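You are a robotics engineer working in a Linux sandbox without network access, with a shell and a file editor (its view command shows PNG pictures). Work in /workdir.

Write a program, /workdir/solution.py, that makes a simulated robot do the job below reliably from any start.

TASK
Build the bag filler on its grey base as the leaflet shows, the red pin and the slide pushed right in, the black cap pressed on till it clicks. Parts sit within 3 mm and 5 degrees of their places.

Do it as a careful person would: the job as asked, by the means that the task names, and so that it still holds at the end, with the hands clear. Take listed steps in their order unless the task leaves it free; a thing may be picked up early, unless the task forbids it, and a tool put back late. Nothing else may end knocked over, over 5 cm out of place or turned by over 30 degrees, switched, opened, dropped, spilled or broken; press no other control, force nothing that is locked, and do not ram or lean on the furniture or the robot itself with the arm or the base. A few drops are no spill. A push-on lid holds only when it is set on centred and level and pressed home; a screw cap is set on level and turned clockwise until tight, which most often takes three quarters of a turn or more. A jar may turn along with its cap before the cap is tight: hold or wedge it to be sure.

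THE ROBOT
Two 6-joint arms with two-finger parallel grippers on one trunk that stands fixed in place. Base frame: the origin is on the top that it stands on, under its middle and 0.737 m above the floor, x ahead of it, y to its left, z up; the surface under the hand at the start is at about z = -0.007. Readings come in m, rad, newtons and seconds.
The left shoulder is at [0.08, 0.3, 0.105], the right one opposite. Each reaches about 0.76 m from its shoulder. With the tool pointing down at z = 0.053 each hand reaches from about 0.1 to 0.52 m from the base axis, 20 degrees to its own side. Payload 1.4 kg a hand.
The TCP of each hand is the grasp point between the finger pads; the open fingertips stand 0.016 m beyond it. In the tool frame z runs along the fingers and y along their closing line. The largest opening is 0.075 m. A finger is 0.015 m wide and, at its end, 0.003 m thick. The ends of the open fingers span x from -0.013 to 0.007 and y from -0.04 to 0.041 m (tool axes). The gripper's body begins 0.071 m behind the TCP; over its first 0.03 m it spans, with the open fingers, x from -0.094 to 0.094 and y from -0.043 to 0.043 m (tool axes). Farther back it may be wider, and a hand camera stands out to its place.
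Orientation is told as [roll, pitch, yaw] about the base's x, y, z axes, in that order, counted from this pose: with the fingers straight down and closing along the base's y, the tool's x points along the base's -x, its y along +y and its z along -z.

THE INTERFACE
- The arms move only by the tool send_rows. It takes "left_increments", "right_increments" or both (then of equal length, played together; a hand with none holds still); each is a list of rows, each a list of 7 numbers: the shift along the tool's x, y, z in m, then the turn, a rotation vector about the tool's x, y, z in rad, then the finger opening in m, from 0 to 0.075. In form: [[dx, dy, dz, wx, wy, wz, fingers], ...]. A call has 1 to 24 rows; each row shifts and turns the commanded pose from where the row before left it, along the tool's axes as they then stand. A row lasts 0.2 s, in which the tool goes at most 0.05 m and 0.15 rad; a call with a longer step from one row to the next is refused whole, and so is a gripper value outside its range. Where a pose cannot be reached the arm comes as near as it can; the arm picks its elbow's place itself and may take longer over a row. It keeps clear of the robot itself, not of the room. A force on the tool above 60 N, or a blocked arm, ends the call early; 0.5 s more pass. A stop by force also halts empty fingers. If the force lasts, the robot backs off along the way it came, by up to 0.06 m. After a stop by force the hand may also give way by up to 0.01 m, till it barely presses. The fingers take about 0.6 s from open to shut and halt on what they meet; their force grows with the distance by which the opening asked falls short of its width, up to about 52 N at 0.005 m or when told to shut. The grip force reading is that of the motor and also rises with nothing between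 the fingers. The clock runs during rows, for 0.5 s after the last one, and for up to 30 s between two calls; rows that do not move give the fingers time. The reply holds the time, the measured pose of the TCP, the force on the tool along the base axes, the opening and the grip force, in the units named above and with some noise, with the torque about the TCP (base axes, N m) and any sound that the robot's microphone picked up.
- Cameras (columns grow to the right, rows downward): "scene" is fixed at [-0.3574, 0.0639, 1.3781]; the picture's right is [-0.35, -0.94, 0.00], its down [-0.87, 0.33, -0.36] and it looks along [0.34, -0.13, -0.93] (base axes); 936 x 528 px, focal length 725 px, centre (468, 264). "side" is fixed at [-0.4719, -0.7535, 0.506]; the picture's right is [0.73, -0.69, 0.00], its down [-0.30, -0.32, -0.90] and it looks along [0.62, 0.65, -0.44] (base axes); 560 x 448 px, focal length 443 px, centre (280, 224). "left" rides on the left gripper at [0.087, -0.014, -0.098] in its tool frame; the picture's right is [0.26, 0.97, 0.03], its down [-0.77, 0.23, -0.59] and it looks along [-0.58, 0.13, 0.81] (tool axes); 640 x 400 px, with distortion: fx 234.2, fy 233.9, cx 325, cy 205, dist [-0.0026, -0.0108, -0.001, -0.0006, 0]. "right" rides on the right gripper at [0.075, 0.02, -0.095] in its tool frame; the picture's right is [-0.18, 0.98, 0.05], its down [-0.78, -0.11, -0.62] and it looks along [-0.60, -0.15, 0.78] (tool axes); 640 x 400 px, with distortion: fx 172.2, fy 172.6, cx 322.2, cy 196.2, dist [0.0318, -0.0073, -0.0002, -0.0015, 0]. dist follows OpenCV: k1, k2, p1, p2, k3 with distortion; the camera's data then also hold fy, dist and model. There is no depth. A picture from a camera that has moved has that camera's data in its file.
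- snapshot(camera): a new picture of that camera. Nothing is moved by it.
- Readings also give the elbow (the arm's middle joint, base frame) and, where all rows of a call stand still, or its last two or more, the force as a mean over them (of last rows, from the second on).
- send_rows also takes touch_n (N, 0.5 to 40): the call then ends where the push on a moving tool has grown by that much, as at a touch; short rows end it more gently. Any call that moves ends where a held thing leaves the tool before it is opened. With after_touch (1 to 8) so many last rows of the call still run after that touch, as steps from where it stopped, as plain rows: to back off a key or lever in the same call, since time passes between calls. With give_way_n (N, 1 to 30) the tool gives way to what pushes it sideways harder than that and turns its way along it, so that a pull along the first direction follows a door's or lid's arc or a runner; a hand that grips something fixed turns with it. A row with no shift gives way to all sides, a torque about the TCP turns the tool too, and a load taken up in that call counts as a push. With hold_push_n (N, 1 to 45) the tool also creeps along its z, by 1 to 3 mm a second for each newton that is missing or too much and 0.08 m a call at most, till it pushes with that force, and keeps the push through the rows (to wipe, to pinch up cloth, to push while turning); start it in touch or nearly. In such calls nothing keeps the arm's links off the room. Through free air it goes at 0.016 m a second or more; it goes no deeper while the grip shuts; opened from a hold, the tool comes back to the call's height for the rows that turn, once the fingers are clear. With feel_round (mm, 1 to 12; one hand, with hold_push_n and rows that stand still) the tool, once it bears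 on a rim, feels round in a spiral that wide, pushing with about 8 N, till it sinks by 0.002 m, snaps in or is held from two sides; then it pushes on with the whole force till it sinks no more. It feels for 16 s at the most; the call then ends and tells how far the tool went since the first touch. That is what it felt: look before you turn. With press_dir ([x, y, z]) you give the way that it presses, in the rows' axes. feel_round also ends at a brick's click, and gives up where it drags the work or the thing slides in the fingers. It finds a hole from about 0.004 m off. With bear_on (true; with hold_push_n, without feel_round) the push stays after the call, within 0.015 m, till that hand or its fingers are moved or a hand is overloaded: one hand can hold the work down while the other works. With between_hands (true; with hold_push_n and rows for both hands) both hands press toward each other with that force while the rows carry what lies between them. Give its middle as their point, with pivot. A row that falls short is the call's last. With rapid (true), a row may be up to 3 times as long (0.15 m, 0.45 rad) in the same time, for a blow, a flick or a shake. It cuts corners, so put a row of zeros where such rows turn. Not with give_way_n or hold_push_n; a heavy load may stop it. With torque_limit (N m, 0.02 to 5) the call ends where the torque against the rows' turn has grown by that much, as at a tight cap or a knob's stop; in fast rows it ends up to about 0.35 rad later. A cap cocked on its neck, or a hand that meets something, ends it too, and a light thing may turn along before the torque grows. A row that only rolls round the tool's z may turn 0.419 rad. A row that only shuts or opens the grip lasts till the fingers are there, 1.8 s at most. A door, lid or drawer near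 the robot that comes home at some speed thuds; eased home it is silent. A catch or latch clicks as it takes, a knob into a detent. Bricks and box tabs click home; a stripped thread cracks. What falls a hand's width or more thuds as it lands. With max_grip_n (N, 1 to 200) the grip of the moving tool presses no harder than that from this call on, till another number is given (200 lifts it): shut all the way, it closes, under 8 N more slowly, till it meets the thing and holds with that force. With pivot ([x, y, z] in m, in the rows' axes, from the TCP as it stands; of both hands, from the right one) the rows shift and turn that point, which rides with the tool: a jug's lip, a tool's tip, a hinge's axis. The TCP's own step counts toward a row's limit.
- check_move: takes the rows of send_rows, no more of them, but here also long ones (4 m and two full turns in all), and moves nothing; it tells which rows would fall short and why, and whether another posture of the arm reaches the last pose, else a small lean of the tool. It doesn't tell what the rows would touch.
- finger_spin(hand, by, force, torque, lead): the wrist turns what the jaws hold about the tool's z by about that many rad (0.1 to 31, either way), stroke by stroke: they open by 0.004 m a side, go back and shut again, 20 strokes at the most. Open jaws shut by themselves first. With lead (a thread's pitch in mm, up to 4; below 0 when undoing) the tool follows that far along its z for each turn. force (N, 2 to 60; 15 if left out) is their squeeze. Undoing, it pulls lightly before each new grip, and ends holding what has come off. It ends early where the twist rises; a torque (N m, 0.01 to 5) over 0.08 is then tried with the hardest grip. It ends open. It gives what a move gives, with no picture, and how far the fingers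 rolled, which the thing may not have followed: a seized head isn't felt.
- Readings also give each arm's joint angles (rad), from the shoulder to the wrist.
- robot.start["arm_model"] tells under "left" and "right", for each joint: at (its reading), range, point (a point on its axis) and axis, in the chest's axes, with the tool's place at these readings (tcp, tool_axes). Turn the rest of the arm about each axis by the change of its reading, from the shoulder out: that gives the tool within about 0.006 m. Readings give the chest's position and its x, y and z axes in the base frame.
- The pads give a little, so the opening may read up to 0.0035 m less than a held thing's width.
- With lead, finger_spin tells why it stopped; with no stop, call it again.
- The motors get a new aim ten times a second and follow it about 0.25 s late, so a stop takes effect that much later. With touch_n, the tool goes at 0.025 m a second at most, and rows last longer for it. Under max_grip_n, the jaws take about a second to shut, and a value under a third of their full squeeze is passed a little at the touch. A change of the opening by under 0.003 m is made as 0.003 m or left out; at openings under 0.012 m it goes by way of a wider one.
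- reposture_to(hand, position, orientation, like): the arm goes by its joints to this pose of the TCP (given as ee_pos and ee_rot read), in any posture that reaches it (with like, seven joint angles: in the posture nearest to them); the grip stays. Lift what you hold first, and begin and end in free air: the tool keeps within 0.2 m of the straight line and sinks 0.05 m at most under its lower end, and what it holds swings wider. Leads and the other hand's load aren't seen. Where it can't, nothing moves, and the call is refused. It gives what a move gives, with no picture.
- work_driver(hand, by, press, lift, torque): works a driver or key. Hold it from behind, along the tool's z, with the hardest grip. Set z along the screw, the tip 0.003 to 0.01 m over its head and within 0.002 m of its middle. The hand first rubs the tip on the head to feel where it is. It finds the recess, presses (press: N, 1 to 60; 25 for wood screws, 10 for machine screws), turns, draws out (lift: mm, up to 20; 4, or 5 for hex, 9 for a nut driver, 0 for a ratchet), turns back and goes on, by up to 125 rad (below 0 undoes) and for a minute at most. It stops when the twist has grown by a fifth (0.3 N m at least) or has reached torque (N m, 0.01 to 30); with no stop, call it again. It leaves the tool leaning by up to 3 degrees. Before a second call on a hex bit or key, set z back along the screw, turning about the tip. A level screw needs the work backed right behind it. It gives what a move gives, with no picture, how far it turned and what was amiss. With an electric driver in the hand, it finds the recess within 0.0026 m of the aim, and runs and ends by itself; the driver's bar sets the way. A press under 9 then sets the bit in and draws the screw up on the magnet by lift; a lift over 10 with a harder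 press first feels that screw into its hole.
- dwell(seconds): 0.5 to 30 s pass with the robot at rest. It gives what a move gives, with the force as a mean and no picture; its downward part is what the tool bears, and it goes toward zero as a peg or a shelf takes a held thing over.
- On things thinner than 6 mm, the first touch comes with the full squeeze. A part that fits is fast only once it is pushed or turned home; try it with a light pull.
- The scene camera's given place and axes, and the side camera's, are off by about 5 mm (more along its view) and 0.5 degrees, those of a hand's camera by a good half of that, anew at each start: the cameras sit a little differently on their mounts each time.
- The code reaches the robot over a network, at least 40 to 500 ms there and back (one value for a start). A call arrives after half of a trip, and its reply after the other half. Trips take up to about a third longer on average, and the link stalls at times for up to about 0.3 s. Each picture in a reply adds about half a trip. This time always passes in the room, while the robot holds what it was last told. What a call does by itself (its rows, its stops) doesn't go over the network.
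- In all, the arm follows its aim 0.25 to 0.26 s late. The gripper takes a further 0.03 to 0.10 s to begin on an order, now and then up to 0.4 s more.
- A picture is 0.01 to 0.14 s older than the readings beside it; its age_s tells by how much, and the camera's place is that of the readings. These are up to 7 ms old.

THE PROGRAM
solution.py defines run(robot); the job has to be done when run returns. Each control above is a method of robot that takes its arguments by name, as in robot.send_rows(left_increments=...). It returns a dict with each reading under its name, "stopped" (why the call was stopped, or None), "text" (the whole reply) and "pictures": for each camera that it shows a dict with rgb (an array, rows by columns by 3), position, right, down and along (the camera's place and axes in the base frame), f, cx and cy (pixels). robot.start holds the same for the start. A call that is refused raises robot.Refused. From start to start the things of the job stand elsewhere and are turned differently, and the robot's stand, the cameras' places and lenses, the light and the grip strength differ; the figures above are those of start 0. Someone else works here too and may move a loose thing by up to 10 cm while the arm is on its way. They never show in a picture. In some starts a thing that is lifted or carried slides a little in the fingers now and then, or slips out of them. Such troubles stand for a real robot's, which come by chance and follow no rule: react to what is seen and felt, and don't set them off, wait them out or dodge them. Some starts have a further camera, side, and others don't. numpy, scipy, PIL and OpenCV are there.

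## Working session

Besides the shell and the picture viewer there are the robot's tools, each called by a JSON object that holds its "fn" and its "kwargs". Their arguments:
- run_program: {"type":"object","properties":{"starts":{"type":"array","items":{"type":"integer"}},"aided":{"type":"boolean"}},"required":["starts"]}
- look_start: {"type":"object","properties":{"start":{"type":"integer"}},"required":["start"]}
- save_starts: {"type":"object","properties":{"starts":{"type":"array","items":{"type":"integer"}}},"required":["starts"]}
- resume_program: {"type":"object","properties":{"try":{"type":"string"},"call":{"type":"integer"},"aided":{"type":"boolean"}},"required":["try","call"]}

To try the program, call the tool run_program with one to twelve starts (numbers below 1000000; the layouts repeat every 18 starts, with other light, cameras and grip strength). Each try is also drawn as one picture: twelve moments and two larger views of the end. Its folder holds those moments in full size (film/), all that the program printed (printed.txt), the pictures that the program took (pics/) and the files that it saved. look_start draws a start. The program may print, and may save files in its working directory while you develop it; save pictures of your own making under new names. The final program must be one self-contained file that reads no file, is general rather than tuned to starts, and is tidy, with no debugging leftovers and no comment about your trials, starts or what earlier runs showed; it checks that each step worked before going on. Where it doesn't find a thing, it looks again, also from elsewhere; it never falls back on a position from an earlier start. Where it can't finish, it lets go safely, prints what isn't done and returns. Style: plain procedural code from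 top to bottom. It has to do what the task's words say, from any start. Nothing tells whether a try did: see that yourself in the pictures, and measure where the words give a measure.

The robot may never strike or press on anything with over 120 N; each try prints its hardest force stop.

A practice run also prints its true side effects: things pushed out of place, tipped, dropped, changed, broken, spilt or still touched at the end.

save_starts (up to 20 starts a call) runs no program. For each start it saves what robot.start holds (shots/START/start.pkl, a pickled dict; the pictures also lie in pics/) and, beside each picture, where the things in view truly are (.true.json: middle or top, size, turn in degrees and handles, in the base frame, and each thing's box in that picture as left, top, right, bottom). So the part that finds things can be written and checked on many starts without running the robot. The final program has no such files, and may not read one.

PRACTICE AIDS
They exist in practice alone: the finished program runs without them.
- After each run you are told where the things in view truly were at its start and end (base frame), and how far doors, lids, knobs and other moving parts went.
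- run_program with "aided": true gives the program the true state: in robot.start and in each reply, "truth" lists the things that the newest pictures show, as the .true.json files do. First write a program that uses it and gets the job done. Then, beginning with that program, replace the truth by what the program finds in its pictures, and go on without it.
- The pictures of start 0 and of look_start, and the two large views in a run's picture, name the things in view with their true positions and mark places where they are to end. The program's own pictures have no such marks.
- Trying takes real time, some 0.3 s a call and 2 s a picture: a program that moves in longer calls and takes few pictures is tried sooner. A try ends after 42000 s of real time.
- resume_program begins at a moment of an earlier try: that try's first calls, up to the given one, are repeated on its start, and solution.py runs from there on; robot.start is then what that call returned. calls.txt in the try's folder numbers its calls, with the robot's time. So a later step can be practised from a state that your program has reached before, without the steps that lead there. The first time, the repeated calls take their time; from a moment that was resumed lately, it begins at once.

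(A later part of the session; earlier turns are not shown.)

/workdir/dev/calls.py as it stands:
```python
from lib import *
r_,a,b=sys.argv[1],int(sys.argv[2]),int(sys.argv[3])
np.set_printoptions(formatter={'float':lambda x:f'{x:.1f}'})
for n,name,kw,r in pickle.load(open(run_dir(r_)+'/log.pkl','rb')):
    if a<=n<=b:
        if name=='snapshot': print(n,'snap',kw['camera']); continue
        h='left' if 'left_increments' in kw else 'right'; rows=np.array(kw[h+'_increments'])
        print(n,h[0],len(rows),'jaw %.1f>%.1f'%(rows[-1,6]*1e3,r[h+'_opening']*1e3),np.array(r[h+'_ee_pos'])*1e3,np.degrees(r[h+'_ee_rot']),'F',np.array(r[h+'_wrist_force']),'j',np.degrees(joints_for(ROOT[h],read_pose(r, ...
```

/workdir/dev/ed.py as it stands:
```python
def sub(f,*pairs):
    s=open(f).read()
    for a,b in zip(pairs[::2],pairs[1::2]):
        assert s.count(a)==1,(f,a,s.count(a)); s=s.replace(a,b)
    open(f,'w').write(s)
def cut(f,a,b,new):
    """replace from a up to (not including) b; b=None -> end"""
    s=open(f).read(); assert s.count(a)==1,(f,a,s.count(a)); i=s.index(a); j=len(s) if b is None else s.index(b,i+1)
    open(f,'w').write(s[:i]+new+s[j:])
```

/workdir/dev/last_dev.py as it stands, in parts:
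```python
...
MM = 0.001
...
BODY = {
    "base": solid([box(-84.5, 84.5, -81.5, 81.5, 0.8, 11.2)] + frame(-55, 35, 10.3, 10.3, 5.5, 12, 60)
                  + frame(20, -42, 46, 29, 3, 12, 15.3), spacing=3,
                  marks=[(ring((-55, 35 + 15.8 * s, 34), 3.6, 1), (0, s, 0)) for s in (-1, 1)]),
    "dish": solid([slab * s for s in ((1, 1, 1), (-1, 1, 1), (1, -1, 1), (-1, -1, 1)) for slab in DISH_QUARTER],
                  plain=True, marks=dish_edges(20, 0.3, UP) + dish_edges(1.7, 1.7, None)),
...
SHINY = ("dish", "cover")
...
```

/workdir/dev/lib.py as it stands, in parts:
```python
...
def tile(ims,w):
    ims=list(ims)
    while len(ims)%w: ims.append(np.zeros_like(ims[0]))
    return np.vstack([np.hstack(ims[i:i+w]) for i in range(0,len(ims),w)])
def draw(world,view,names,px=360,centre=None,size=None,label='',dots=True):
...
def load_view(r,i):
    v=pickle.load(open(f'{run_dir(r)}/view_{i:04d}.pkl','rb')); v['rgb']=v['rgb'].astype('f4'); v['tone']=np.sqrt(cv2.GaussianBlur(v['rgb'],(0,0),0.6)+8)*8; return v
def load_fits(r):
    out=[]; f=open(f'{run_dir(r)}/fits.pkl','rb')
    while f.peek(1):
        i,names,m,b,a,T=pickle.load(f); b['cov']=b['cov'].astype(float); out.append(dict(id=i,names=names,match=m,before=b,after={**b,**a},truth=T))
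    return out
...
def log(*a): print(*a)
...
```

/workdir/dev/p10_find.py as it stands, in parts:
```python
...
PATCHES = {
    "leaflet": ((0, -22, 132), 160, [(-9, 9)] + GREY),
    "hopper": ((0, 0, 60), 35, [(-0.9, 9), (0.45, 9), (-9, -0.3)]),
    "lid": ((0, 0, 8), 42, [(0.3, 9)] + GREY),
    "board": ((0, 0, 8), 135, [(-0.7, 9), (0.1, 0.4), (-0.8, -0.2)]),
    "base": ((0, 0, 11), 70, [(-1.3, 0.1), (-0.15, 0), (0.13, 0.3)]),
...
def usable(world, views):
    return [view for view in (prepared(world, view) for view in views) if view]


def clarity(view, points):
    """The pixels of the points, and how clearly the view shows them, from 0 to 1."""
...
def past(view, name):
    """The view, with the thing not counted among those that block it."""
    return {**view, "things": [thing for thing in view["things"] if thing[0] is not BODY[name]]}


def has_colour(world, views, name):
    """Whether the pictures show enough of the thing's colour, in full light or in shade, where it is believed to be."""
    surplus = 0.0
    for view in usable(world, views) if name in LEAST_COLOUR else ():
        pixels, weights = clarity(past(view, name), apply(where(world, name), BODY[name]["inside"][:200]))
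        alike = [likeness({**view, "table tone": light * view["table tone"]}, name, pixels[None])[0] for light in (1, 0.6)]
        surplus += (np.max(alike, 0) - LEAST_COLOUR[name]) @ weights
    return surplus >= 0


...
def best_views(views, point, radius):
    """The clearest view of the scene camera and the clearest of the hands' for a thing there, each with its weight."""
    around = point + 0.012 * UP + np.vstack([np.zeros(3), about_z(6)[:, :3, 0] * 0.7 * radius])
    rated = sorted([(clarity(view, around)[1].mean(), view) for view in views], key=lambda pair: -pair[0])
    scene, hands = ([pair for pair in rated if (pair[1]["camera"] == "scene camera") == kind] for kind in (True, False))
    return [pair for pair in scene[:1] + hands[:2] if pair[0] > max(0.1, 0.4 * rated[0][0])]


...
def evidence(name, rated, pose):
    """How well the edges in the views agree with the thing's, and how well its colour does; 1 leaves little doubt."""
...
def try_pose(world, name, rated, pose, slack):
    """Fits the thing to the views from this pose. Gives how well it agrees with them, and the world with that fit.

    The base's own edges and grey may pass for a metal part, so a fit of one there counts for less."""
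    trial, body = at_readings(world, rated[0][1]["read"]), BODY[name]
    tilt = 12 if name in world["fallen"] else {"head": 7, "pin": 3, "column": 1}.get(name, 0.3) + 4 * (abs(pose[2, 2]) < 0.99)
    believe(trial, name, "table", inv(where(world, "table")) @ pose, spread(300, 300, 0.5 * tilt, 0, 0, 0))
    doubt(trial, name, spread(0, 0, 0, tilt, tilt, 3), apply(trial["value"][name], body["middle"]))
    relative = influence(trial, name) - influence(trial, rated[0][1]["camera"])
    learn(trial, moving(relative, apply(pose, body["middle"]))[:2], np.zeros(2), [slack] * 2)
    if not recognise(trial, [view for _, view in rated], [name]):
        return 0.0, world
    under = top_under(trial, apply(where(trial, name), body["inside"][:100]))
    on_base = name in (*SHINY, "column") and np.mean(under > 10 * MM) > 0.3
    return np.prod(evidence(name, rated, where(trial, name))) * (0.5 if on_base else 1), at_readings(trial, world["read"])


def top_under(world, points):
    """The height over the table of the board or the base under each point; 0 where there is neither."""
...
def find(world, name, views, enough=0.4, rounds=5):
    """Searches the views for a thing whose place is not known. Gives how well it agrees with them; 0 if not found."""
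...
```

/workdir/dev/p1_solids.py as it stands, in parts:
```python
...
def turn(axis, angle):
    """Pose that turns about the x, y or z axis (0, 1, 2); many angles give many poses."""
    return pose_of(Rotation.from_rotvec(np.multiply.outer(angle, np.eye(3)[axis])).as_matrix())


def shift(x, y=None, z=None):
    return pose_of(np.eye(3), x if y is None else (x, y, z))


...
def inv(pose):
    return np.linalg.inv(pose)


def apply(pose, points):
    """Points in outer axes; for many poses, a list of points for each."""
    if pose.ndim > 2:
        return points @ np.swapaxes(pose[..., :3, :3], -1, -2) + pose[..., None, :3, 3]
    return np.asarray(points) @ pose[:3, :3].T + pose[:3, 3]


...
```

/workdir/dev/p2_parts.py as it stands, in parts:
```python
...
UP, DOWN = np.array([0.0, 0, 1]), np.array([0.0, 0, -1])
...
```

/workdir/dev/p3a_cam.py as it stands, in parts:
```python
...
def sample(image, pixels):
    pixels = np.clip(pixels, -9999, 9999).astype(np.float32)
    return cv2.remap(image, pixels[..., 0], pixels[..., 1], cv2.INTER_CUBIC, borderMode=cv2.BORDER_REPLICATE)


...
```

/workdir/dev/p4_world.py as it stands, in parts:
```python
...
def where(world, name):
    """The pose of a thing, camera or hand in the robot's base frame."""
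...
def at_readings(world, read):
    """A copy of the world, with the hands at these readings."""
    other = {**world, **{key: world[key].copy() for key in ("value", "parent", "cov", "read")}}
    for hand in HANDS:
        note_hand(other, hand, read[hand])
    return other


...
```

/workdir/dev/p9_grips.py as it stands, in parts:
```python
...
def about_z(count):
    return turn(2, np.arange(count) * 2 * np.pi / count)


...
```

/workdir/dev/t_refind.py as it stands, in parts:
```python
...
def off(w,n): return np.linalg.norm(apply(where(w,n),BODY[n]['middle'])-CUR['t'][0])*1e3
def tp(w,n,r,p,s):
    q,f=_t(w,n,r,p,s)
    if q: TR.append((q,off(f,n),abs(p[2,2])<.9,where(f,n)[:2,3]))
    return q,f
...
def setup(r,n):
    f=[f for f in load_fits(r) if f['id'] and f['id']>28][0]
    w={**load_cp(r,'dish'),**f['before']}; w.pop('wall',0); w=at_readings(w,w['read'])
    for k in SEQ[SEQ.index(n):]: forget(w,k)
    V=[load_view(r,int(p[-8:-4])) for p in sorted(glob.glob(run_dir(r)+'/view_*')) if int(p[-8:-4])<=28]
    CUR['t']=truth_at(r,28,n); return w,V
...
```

```bash
cd /workdir/dev; export OMP_NUM_THREADS=1 OPENBLAS_NUM_THREADS=1; (time python3 t_refind.py '036*,039*,041*21[789],041*22*' base,slide,cover,dish,cap) > /tmp/after.txt 2>&1
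for f in before after; do echo $f; grep -E "WRONG|MISS|real" /tmp/$f.txt; for n in base slide cover dish cap; do echo $n $(grep " $n " /tmp/$f.txt | sed 's/.* q \([0-9.]*\) .*/\1/' | sort -n | head -6) '|' $(grep " $n " /tmp/$f.txt | sed 's/.* false //' | sort -rn | head -5); done; done
awk -F'[][]' '$2>=28 && $2<=165' ../runs/039_start212/log.txt | grep -E "column|hole|checkpoint" | cut -c1-150 | head -24
cat > t.py <<'E'
from t_refind import *
r='039_start212'; name='column'; w,V=setup(r,name); views=usable(w,V); T=CUR['t']; patch=np.array(PATCHES[name][0])*MM
p=shift(T[0][0],T[0][1],where(w,'table')[2,3])@turn(2,np.radians(T[2]))
rated=best_views(views,apply(p,patch),BODY[name]['radius']); q,f=try_pose(w,name,rated,p,.005); print(q,[(round(float(a),2),v['id']) for a,v in rated]); p=where(f,name)
print({v['id']:(round(float(evidence(name,[(1,v)],p)[0]),2),round(float(clarity(v,apply(p,patch)[None])[1][0]),2)) for v in views})
ims=[draw({**f,'read':v['read']},v,[name],210,label=v['id'],dots=d) for d in (0,1) for v in views if v['id'] in (1,5,8,20,23,25)]
cv2.imwrite('/workdir/v/a.png',tile(ims,6))
E
python3 t.py
```

```text
before
real	3m43.960s
base 0.96 0.97 0.98 0.98 0.98 1.00 | 0.43(47) - - - -
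slide 1.09 1.18 1.25 1.25 1.27 1.27 | 0.57(235) - - - -
cover 0.91 0.93 0.99 0.99 1.04 1.06 | 0.67(358) 0.54(383) 0.52(287) 0.46(374) -
dish 1.00 1.04 1.05 1.06 1.06 1.08 | 0.46(201) 0.43(182) 0.42(180) 0.39(224) 0.36(254)
cap 0.68 0.68 0.78 0.83 0.92 0.92 | 0.51(432) 0.46(653) 0.40(759) 0.36(741) 0.34(673)
after
real	3m52.618s
base 0.96 0.97 0.98 0.98 0.98 1.00 | 0.43(47) - - - -
slide 1.09 1.18 1.25 1.25 1.27 1.27 | 0.57(235) - - - -
cover 0.91 0.93 0.99 0.99 1.04 1.06 | 0.67(358) 0.54(383) 0.52(368) 0.52(287) -
dish 1.00 1.04 1.05 1.06 1.06 1.08 | 0.46(201) 0.43(182) 0.42(180) 0.40(225) 0.36(254)
cap 0.68 0.74 0.78 0.83 0.92 0.92 | 0.51(432) 0.46(653) 0.40(759) 0.36(741) 0.34(673)
[28]  find column 0.50 59s [-1.5 212.8 -7.7]
[30]  see r30 column 24 42 NOT SEEN [0.0 0.0 0.0 0.0 0.0 0.0] err [-456.2 -387.8 -1.8] yaw -7.7 tilt 1.6/0
[31]  find column 0.41 38s [233.5 100.2 9.6]
[33]  see r33 column 56 55 moved [0.4 0.2 -0.8 -0.1 -0.2 0.0] err [-211.8 -416.7 -62.5] yaw 9.4 tilt 85.4/0
[34]  find column 0.43 30s [233.9 101.6 7.6]
[36]  see r36 column 53 57 moved [0.2 -0.3 1.5 -1.6 -1.9 -0.4] err [-211.3 -415.8 -62.5] yaw 6.0 tilt 85.7/0
[46] == checkpoint dish 481s
[82] == checkpoint column 558s
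[86]  see l86 column 49 51 moved [1.1 0.8 -1.8 -0.2 -1.1 0.4] err [-210.6 -414.0 -65.1] yaw 4.1 tilt 85.9/0
[87]  find column 0.69 9s [364.8 8.3 -7.1]
[89]  see r89 column 18 29 NOT SEEN [0.0 0.0 0.0 0.0 0.0 0.0] err [-92.0 -592.6 -1.1] yaw 44.3 tilt 0.6/0
[90]  find column 0.54 29s [232.0 99.1 10.3]
[92]  see r92 column 59 54 moved [0.6 0.2 -1.0 0.2 -2.1 -0.1] err [-212.6 -417.6 -64.9] yaw 3.4 tilt 87.4/0
[93]  find column 0.57 40s [232.2 98.6 11.3]
[95]  see r95 column 63 66 moved [0.2 0.1 -0.2 -0.2 -1.1 -0.1] err [-212.3 -418.3 -63.4] yaw -1.5 tilt 87.6/0
[97]  see l97 column 49 moved [0.1 0.4 -0.3 0.1 -0.5 -0.1] err [-212.1 -417.8 -63.5] yaw -1.3 tilt 87.5/0
[99]  see l99 column 36 NOT SEEN [0.0 0.0 0.0 0.0 0.0 0.0] err [-212.1 -417.8 -63.5] yaw -1.3 tilt 87.5/0
[101]  see l101 column 38 NOT SEEN [0.0 0.0 0.0 0.0 0.0 0.0] err [-212.1 -417.8 -63.5] yaw -1.3 tilt 87.5/0
[103]  see r103 column 50 moved [-0.3 -0.1 0.7 -0.6 0.0 -0.2] err [-212.1 -417.9 -63.6] yaw -4.1 tilt 88.1/0
[103]  hole True
[103] column left cost 4.4 spots 0 [109.4 -0.0 84.8] [0.0 -0.8 -0.6] [1.0 0.0 0.0]
[108]  see l108 column 30 32 NOT SEEN [0.0 0.0 0.0 0.0 0.0 0.0] err [-212.1 -417.9 -63.6] yaw -13.1 tilt 88.1/0
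[112]  see r112 column 46 50 moved [0.2 3.9 -1.2 -1.9 -0.9 -0.4] err [-211.3 -414.1 -67.3] yaw -13.1 tilt 89.8/0
[113]  find column 0.41 17s [456.6 602.5 -7.3]
0.4548395727807092 [(0.39, 1), (0.67, 20), (0.61, 25)]
{1: (0.52, 0.38), 5: (0.39, 0.54), 7: (0.0, 0.0), 8: (0.0, 0.0), 10: (0.0, 0.0), 12: (0.0, 0.0), 13: (0.44, 0.38), 15: (0.0, 0.0), 18: (0.43, 0.38), 20: (0.3, 0.64), 22: (0.57, 0.0), 23: (0.4, 0.38), 25: (0.46, 0.59), 27: (0.7, 0.0), 28: (0.4, 0.38)}
```

View /workdir/v/a.png

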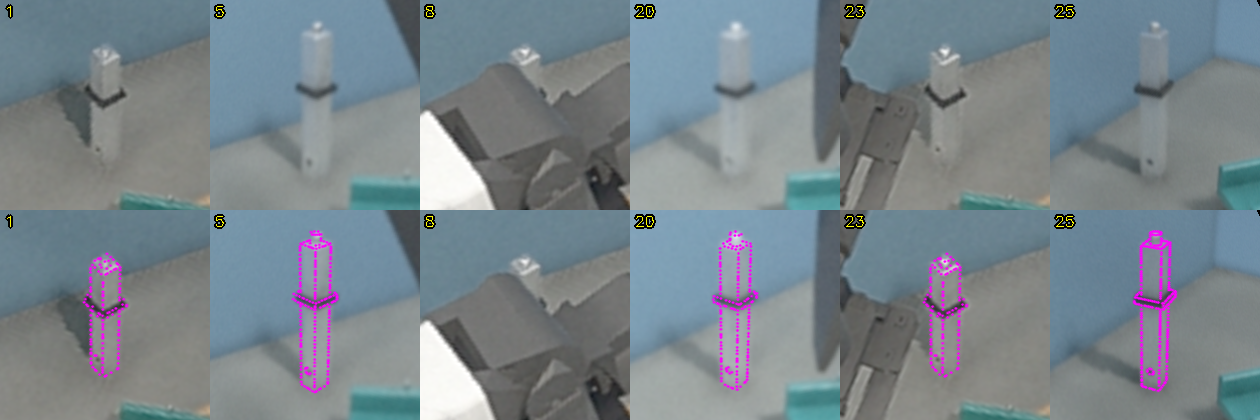

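```bash
cd /workdir/dev; export OMP_NUM_THREADS=1 OPENBLAS_NUM_THREADS=1; grep -n '"column"' p2_parts.py; cat > t.py <<'E'
from lib import *
def one(r):
    out=[]; done=set()
    for f in load_fits(r):
        if list(f['names'])!=['column'] or f['after']['parent']['column']!='table' or f['id'] in done or 'column' not in f['truth'] or f['match']<.4: continue
        done.add(f['id']); v=load_view(r,f['id']); w=at_readings({**f['after'],'fallen':{}},v['read']); p=where(w,'column')
        real=np.linalg.norm(apply(p,BODY['column']['middle'])-f['truth']['column']['centre'])<.02
        vs=usable(w,[v])
        if not vs: continue
        v=vs[0]; eye=apply(inv(p),v['eye'][:3,3]); k=np.abs(eye[:2]).argmax(); n=np.eye(3)[k]*np.sign(eye[k]); t=np.eye(3)[1-k]
        def tone(z,d): 
            px,wt=clarity(past(v,'column'),apply(p,(n*d+np.linspace(-7,7,9)[:,None]*t+z*UP)*MM)); return 2*np.log(sample(v['tone'],px[None])[0].mean(1)).mean() if wt.min()>0 else np.nan
        out.append((bool(real),r[-3:],f['id'],f['match'],evidence('column',[(1,v)],p)[0],np.fmin(tone(125,10),tone(70,10))-tone(104,13)))
    return out
if __name__=='__main__':
    from multiprocessing import Pool
    R=[d.split('/')[-1] for g in ('036*','039*','041*') for d in sorted(glob.glob('/workdir/runs/'+g)) if glob.glob(d+'/cp_*dish.pkl')]
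    with Pool(2) as p: A=sum(p.map(one,R),[])
    for real in (True,False):
        for k in (3,4,5): print(real,k,np.sort([int(np.nan_to_num(a[k],nan=9.99)*100) for a in A if a[0]==real]))
E
python3 t.py
```

```text
44:    "column": solid([box(-10, 10, -10, 10, 0, 158), box(-15, 15, -15, 15, 100.6, 107.2)],
70:WEIGHT = {"column": 2.5, "head": 8.0, "slide": 1.3, "cover": 0.6, "hopper": 0.8, "dish": 0.6}
True 3 [44 44 47 52 54 54 56 58 58 58 58 59 59 59 59 60 60 60 60 61 61 61 62 62 62 62 62 62 63 63 63 63 63 63 64 64 64 64 64 64 64 64 65 65 65 66 66 67 67 67 67 67 68 68 69 69 69 69 69 70 70 70 70 70 70 70
 71 71 71 71 71 72 72 72 72 72 72 72 72 73 73 73 73 73 73 73 73 73 74 74 74 74 74 74 74 75 75 75 75 75 75 75 76 76 76 76 76 76 76 76 76 76 76 76 76 76 77 77 77 77 78 78 78 78 78 78 78 78 78 78 78 78
 78 78 78 79 79 79 79 79 79 79 79 80 80 80 80 80 80 81 81 81 81 81 81 81 81 81 82 82 82 83 83 85 85]
True 4 [ 45  47  52  53  56  64  64  64  65  66  67  68  70  72  73  73  74  75  75  76  76  77  77  77  78  79  79  79  80  80  80  80  80  81  81  81  82  82  83  83  84  85  85  85  86  86  86  86  87
  88  88  88  89  89  90  90  90  91  91  91  92  92  92  93  93  93  94  94  94  94  94  95  95  95  95  96  96  96  96  97  97  97  97  97  97  98  98  98  98  98  98  99  99  99  99 100 100 100
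 101 101 101 102 102 102 103 103 103 104 104 105 105 105 105 106 106 106 106 106 106 107 107 107 107 107 107 107 108 108 109 109 110 110 111 111 112 112 113 114 114 115 115 115 117 119 119 119 120
 121 121 121 121 121 122 122 124 124 125 126 126 126 126 127 128 128 129]
True 5 [-27  48  65  68  68  68  68  68  69  71  72  74  75  77  79  80  83  85  86  86  88  88  88  89  89  89  90  90  91  92  92  92  92  93  93  93  94  94  94  94  95  95  95  96  96  96  97  97  97
  97  97  97  97  98  98  98  98  98  98  99  99 100 100 100 100 100 100 101 101 101 101 101 102 102 102 103 103 103 103 103 103 104 104 105 105 105 105 105 105 105 105 105 105 106 106 106 107 107
 107 107 107 107 108 108 108 108 108 109 109 109 109 110 110 110 110 110 110 110 110 110 110 110 111 111 111 111 111 112 112 113 115 115 115 116 116 116 116 116 116 117 117 117 118 118 118 119 119
 119 119 120 120 121 121 122 122 125 126 127 128 128 128 135 999 999 999]
False 3 [41 41 42 43 43 44 44 45 46 46 46 47 47 47 47 48 49 49 49 49 50 50 50 51 51 52 54 56 56 56 58 59 66]
False 4 [ 5 11 14 14 17 17 28 31 33 42 44 52 52 54 55 55 55 55 57 60 62 63 64 64 68 72 72 73 75 75 75 77 77]
False 5 [-22 -19 -13 -12  -9  -9  -8  -8  -7  -7  -6  -5  -4  -1  -1  -1   1   1   6   7   8  14  16  17  18  19  20  21  21  23  26  30  56]
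```

```bash
cd /workdir/dev; export OMP_NUM_THREADS=1 OPENBLAS_NUM_THREADS=1; python3 - <<'E'
from ed import *
sub('p10_find.py','''def has_colour(world, views, name):
    """Whether the pictures show enough of the thing's colour, in full light or in shade, where it is believed to be."""
    surplus = 0.0
''','''def collar_contrast(views, pose):
    """By what logarithm the column's collar is darker than its shaft; a middling value where no view shows them."""
    points = np.array([(x, y, z) for x, z in ((10, 70), (10, 128), (13, 104)) for y in range(-6, 7, 2)]) * MM
    contrasts, weights = [0.45], [0.05]
    for view in views:
        faces = pose @ about_z(4)
        face = faces[(faces[:, :3, 0] @ (view["eye"] - pose)[:3, 3]).argmax()]
        pixels, clear = clarity(past(view, "column"), apply(face, points))
        below, above, collar = 2 * np.log(np.maximum(sample(view["tone"], pixels.reshape(3, -1, 2)).mean((1, 2)), 1))
        contrasts.append(min(below, above) - collar)
        weights.append(clear.min())
    return np.average(contrasts, weights=weights)


def has_colour(world, views, name):
    """Whether the pictures show enough of the thing's colour, in full light or in shade, where it is believed to be."""
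    if name == "column":
        return collar_contrast(usable(world, views), where(world, name)) > 0.3
    surplus = 0.0
''')
E
cat > t.py <<'E'
import t_refind,lib
from t_refind import *
C=[]
def tp2(w,n,r,p,s):
    q,f=tp(w,n,r,p,s)
    if q: C.append((bool(off(f,n)<15),round(float(q),2),round(float(collar_contrast([v for _,v in r],where(f,n))),2)))
    return min(q,.39),f
lib.try_pose=tp2
def one(r):
    w,V=setup(r,'column'); C.clear(); find(w,'column',V); return list(C)
if __name__=='__main__':
    from multiprocessing import Pool
    cv2.setNumThreads(1); R=[d.split('/')[-1] for g in '036*,039*,041*21[789],041*22*'.split(',') for d in sorted(glob.glob('/workdir/runs/'+g)) if glob.glob(d+'/cp_*dish.pkl')]
    with Pool(2) as p: A=p.map(one,R,1)
    print('true',[max([c[1:] for c in a if c[0]],default=None) for a in A])
    print('false',sorted({c[1:] for a in A for c in a if not c[0] and c[1]>.25}))
E
time python3 t.py
```

```text
true [(0.88, 1.09), (0.92, 0.96), (0.65, 0.99), (0.94, 0.92), (0.84, 0.88), (1.07, 0.94), (0.84, 0.92), (0.7, 0.78), (0.88, 0.78), (0.93, 0.93), (0.8, 0.99), (0.94, 0.89), (0.4, 0.91), (0.97, 0.74), (0.97, 0.85), (1.16, 0.91), (0.67, 0.47), (0.62, 0.97), (0.93, 1.07), (1.22, 0.93), (0.72, 0.87), (0.84, 0.97), (1.16, 0.87)]
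false [(0.26, -0.43), (0.26, -0.39), (0.26, -0.36), (0.26, -0.13), (0.26, -0.08), (0.26, -0.05), (0.26, -0.04), (0.26, -0.01), (0.27, -0.14), (0.27, -0.08), (0.27, -0.06), (0.27, -0.04), (0.27, -0.01), (0.27, 0.07), (0.28, -0.25), (0.28, -0.09), (0.28, -0.03), (0.28, 0.48), (0.29, -0.2), (0.29, -0.07), (0.29, -0.06), (0.29, -0.05), (0.29, -0.04), (0.29, -0.03), (0.29, -0.0), (0.29, 0.03), (0.29, 0.05), (0.29, 0.39), (0.29, 0.45), (0.3, -0.18), (0.3, -0.02), (0.3, -0.01), (0.3, 0.0), (0.3, 0.1), (0.31, -0.11), (0.31, -0.02), (0.31, 0.04), (0.31, 0.45), (0.31, 0.53), (0.32, -0.45), (0.32, -0.33), (0.32, 0.04), (0.32, 0.3), (0.32, 0.45), (0.33, -0.22), (0.33, -0.2), (0.33, -0.08), (0.33, -0.07), (0.33, -0.04), (0.33, -0.02), (0.33, 0.03), (0.33, 0.08), (0.34, -0.33), (0.34, -0.03), (0.34, 0.03), (0.35, -0.16), (0.35, -0.04), (0.35, 0.09), (0.35, 0.36), (0.36, 0.03), (0.36, 0.04), (0.36, 0.12), (0.36, 0.45), (0.37, -0.63), (0.37, -0.44), (0.37, -0.03), (0.37, 0.04), (0.37, 0.07), (0.37, 0.16), (0.37, 0.45), (0.38, -0.27), (0.38, -0.23), (0.38, -0.03), (0.38, -0.01), (0.38, 0.49), (0.38, 0.6), (0.39, -0.1), (0.39, -0.05), (0.39, -0.01), (0.39, 0.03), (0.39, 0.19), (0.4, -0.05), (0.4, -0.04), (0.4, 0.03), (0.4, 0.04), (0.41, -0.31), (0.41, -0.25), (0.41, -0.07), (0.41, 0.45), (0.43, -0.16), (0.43, -0.01), (0.44, 0.0), (0.44, 0.07), (0.45, -0.12), (0.45, -0.04), (0.46, 0.02), (0.47, -0.44), (0.5, -0.01), (0.5, 0.63), (0.51, -0.06), (0.58, -0.05), (0.63, -0.19), (0.7, -0.1), (0.71, -0.13), (0.72, -0.1), (0.86, 0.01)]
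real	2m52.339s
user	5m25.266s
sys	0m1.147s
```

```bash
cd /workdir/dev; export OMP_NUM_THREADS=1 OPENBLAS_NUM_THREADS=1; python3 - <<'E'
from ed import *
sub('p10_find.py','''    under = top_under(trial, apply(where(trial, name), body["inside"][:100]))
    on_base = name in (*SHINY, "column") and np.mean(under > 10 * MM) > 0.3
    return np.prod(evidence(name, rated, where(trial, name))) * (0.5 if on_base else 1), at_readings(trial, world["read"])
''','''    quality = np.prod(evidence(name, rated, where(trial, name)))
    if name in SHINY and top_under(trial, where(trial, name)[None, :3, 3])[0] > 10 * MM:
        quality *= 0.5
    if name == "column":
        quality *= np.clip(0.4 + collar_contrast([view for _, view in rated], where(trial, name)), 0.3, 1.3)
    return quality, at_readings(trial, world["read"])
''','''    The base's own edges and grey may pass for a metal part, so a fit of one there counts for less."""''','''    The base's own edges and grey may pass for a shiny part, and any long edge for the column without its collar."""''')
E
time python3 t_refind.py '036*,039*,041*21[789],041*22*' column
awk -F'[][]' '$2>=139 && $2<=215' ../runs/041_start213/log.txt | grep -v "base+" | cut -c1-150;  python3 calls.py 041_start213 172 193
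```

```text
036_start48 column 2s q 1.09 ok true 1.09(3) false -
036_start49 column 2s q 1.20 ok true 1.20(5) false -
036_start50 column 6s q 0.85 ok true 0.85(3) false 0.12(301)
036_start51 column 3s q 1.22 ok true 1.22(6) false -
036_start52 column 3s q 1.07 ok true 1.07(4) false -
036_start53 column 2s q 1.39 ok true 1.39(5) false -
036_start54 column 4s q 0.90 ok true 0.90(4) false -
036_start60 column 5s q 0.83 ok true 0.83(3) false -
039_start207 column 2s q 1.03 ok true 1.03(6) false -
039_start209 column lying 8s q 0.91 ok true 1.21L(3) false 0.18(566)
039_start210 column 3s q 0.95 ok true 0.95(6) false -
039_start211 column 2s q 1.22 ok true 1.22(4) false -
039_start212 column 12s q 0.52 ok true 0.52(5) false 0.19(594)
039_start213 column 3s q 1.10 ok true 1.10(5) false -
039_start214 column 2s q 1.21 ok true 1.21(5) false -
039_start215 column 2s q 1.50 ok true 1.50(5) false -
039_start216 column 12s q 0.58 ok true 0.58(3) false 0.32L(301)
041_start217 column 7s q 0.81 ok true 0.81(7) false 0.03(591)
041_start218 column 3s q 1.22 ok true 1.22(2) false 0.14(307)
041_start219 column 2s q 1.58 ok true 1.58(3) false -
041_start220 column 5s q 0.89 ok true 0.89(8) false -
041_start221 column 3s q 1.09 ok true 1.09(5) false 0.12(73)
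041_start223 column 3s q 1.47 ok true 1.47(5) false -
[139]  clings? [23.4 25.2] 71.48911948384922
[142]  see l142 head 72 72 moved [1.1 1.1 -0.5 0.2 -0.3 0.3] err [-1.0 -0.2 1.7] yaw 0.3 tilt 14.2/15
[145]  see l145 pin 79 78 moved [2.9 2.7 -0.5 -0.0 -0.0 -0.1] err [1.2 4.4 1.5] yaw -0.5 tilt 88.0/90
[145] pin right cost 14.3 spots 0 [-5.8 -0.0 12.7] [0.0 1.0 -0.3] [1.0 0.0 0.0]
[151]  see r151 pin 69 67 moved [-0.7 -2.0 0.6 0.1 -0.2 0.5] err [0.4 2.6 2.3] yaw 3.8 tilt 87.8/90
[153]  see r153 pin 61 62 moved [-0.1 -0.1 0.1 -0.1 0.2 0.1] err [0.3 2.6 2.2] yaw 3.6 tilt 88.0/90
[154]     send_rows {} right hand out of reach, approached as far as the arm can: row 3 (row 3: the arm would meet the robot's body; short by 0.004 m 
[161]  see r161 pin 68 69 moved [0.1 0.1 -0.2 0.0 -0.0 -0.2] err [0.4 2.5 2.1] yaw 3.4 tilt 88.0/90
[161] pin left cost 9.3 spots 1 [2.9 0.0 11.8] [0.0 1.0 -0.3] [-1.0 -0.0 -0.0]
[166]  see l166 pin 71 73 moved [0.7 0.1 0.2 0.0 -0.1 -0.3] err [1.2 2.5 2.4] yaw 0.8 tilt 87.8/90
[168]  see l168 pin 75 75 moved [0.0 -0.3 0.3 0.0 -0.1 -0.1] err [1.2 2.2 2.7] yaw 0.7 tilt 87.7/90
[172]  see l172 pin 71 71 72 70 moved [-0.4 0.2 -1.5 0.1 -1.0 -0.1] err [1.8 2.2 2.8] yaw -1.4 tilt 86.9/90
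[172] set down
[175]  see l175 pin 76 79 81 71 moved [-0.2 -0.1 -0.7 -0.1 -0.2 0.6] err [-6.0 0.4 2.3] yaw 11.5 tilt 91.6/84
[177]  see l177 pin 70 75 68 68 moved [-0.1 -0.1 -0.2 -0.1 -0.3 0.2] err [-4.6 0.2 1.7] yaw 4.6 tilt 90.0/86
[184]  clings? [25.2 26.9] 64.9176405536381
[188]  see l188 pin 72 73 moved [3.2 0.6 -1.1 0.1 1.3 -2.0] err [-1.5 -0.1 0.1] yaw 26.1 tilt 88.9/90
[188] pin right cost 2.9 spots 0 [-5.9 -0.0 10.2] [-0.0 1.0 0.1] [1.0 0.0 0.0]
[193]  see r193 pin 18 23 NOT SEEN [0.0 0.0 0.0 0.0 0.0 0.0] err [75.5 58.8 0.2] yaw -34.1 tilt 88.9/90
[198]  see r198 pin 13 17 NOT SEEN [0.0 0.0 0.0 0.0 0.0 0.0] err [75.5 58.8 0.2] yaw -34.1 tilt 88.9/90
[199]  find pin 0.92 1s [202.8 -204.0 -5.5]
[201]  see r201 pin 55 57 moved [0.2 -0.0 -0.3 -0.0 -0.4 0.1] err [13.7 7.4 17.1] yaw -32.1 tilt 5.9/90
[201] pin left cost inf spots 0 [-1.9 -0.0 13.7] [0.0 0.3 -1.0] [1.0 0.0 0.0]
[204]  see r204 pin 44 45 NOT SEEN [0.0 0.0 0.0 0.0 0.0 0.0] err [13.7 7.4 17.1] yaw -32.1 tilt 5.9/90
[205]  find pin 0.96 1s [209.4 -199.2 4.6]
[207]  see r207 pin 74 73 moved [0.1 0.1 0.3 -5.3 -3.2 -0.1] err [-1.4 -4.4 0.5] yaw 0.2 tilt 90.7/90
[207] pin right cost 2.3 spots 0 [-5.9 -0.0 10.2] [-0.0 1.0 0.1] [1.0 0.0 0.0]
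[211]  see r211 pin 75 72 moved [0.2 -0.1 -1.1 0.5 0.2 -0.2] err [-1.2 -4.5 -0.6] yaw -0.3 tilt 90.8/90
[213]  see r213 pin 76 71 moved [0.2 -0.1 -0.8 0.0 0.3 -0.1] err [-1.1 -4.5 -1.3] yaw -0.4 tilt 90.6/90
172 snap left
173 l 24 jaw 0.0>16.4 [310.1 23.2 180.1] [13.1 11.9 -134.1] F [-1.9 5.1 -2.6] j [-61  15 -11  77  15  76] 
174 l 7 jaw 0.0>16.4 [280.2 -159.3 120.0] [10.1 19.8 -175.9] F [-0.4 2.5 -0.4] j [-74  38 -29  66  17 105] 
175 snap left
176 l 2 jaw 0.0>16.4 [279.1 -157.8 62.8] [3.0 18.2 -178.5] F [-0.7 4.9 -0.2] j [-75  45 -29  66  17 106] 
177 snap left
178 l 10 jaw 0.0>16.4 [279.8 -158.3 40.4] [2.0 17.9 -179.4] F [-0.2 0.7 -0.5] j [-74  46 -26  63  17 106] 
179 l 9 jaw 0.0>16.4 [279.9 -159.5 42.7] [2.3 17.9 -179.4] F [-1.5 1.8 0.0] j [-74  46 -27  63  17 106] 
180 l 8 jaw 0.0>16.4 [280.5 -160.8 30.5] [3.0 18.2 -179.2] F [0.3 -0.4 0.9] j [-74  46 -24  59  17 106] 
181 l 2 jaw 0.0>16.4 [280.6 -161.1 30.8] [3.1 18.3 -179.2] F [0.9 -2.5 0.2] j [-74  46 -24  59  17 106] 
182 l 1 jaw 28.0>27.6 [280.7 -161.7 31.1] [3.2 18.3 -179.1] F [0.4 -1.6 0.8] j [-74  47 -24  59  17 106] 
183 l 11 jaw 28.0>27.6 [269.0 -160.7 72.2] [3.3 18.3 -179.0] F [1.2 -3.8 0.7] j [-76  44 -30  68  17 105] 
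184 snap left
185 snap scene
186 l 22 jaw 28.0>27.6 [231.4 -166.3 77.3] [-4.4 -24.0 -12.3] F [-1.2 2.1 -2.2] j [-72  43 -33  64  18 -56] 
187 l 1 jaw 75.0>74.5 [231.3 -166.4 77.9] [-4.4 -24.2 -12.3] F [1.0 -4.5 0.4] j [-72  43 -33  64  18 -56] 
188 snap left
189 l 20 jaw 75.0>74.5 [336.0 392.8 548.8] [-22.1 -86.3 41.6] F [0.0 -1.3 -2.4] j [ 18  -9 -50  63   1  -1] 
190 r 1 jaw 28.0>28.0 [356.2 -298.9 521.7] [21.5 -80.9 -21.5] F [0.2 -0.4 1.9] j [ -1 -10 -45  64   1   3] 
191 r 13 jaw 28.0>28.0 [300.1 -157.0 76.3] [-1.2 10.3 -5.1] F [-3.7 -2.5 0.0] j [24 19  5 75  4 29] 
192 r 10 jaw 28.0>28.0 [296.0 -155.7 60.7] [-2.6 13.2 -5.5] F [0.6 0.0 0.0] j [24 22  6 74  4 29] 
193 snap right
real	0m51.472s
user	1m37.863s
sys	0m0.838s
```

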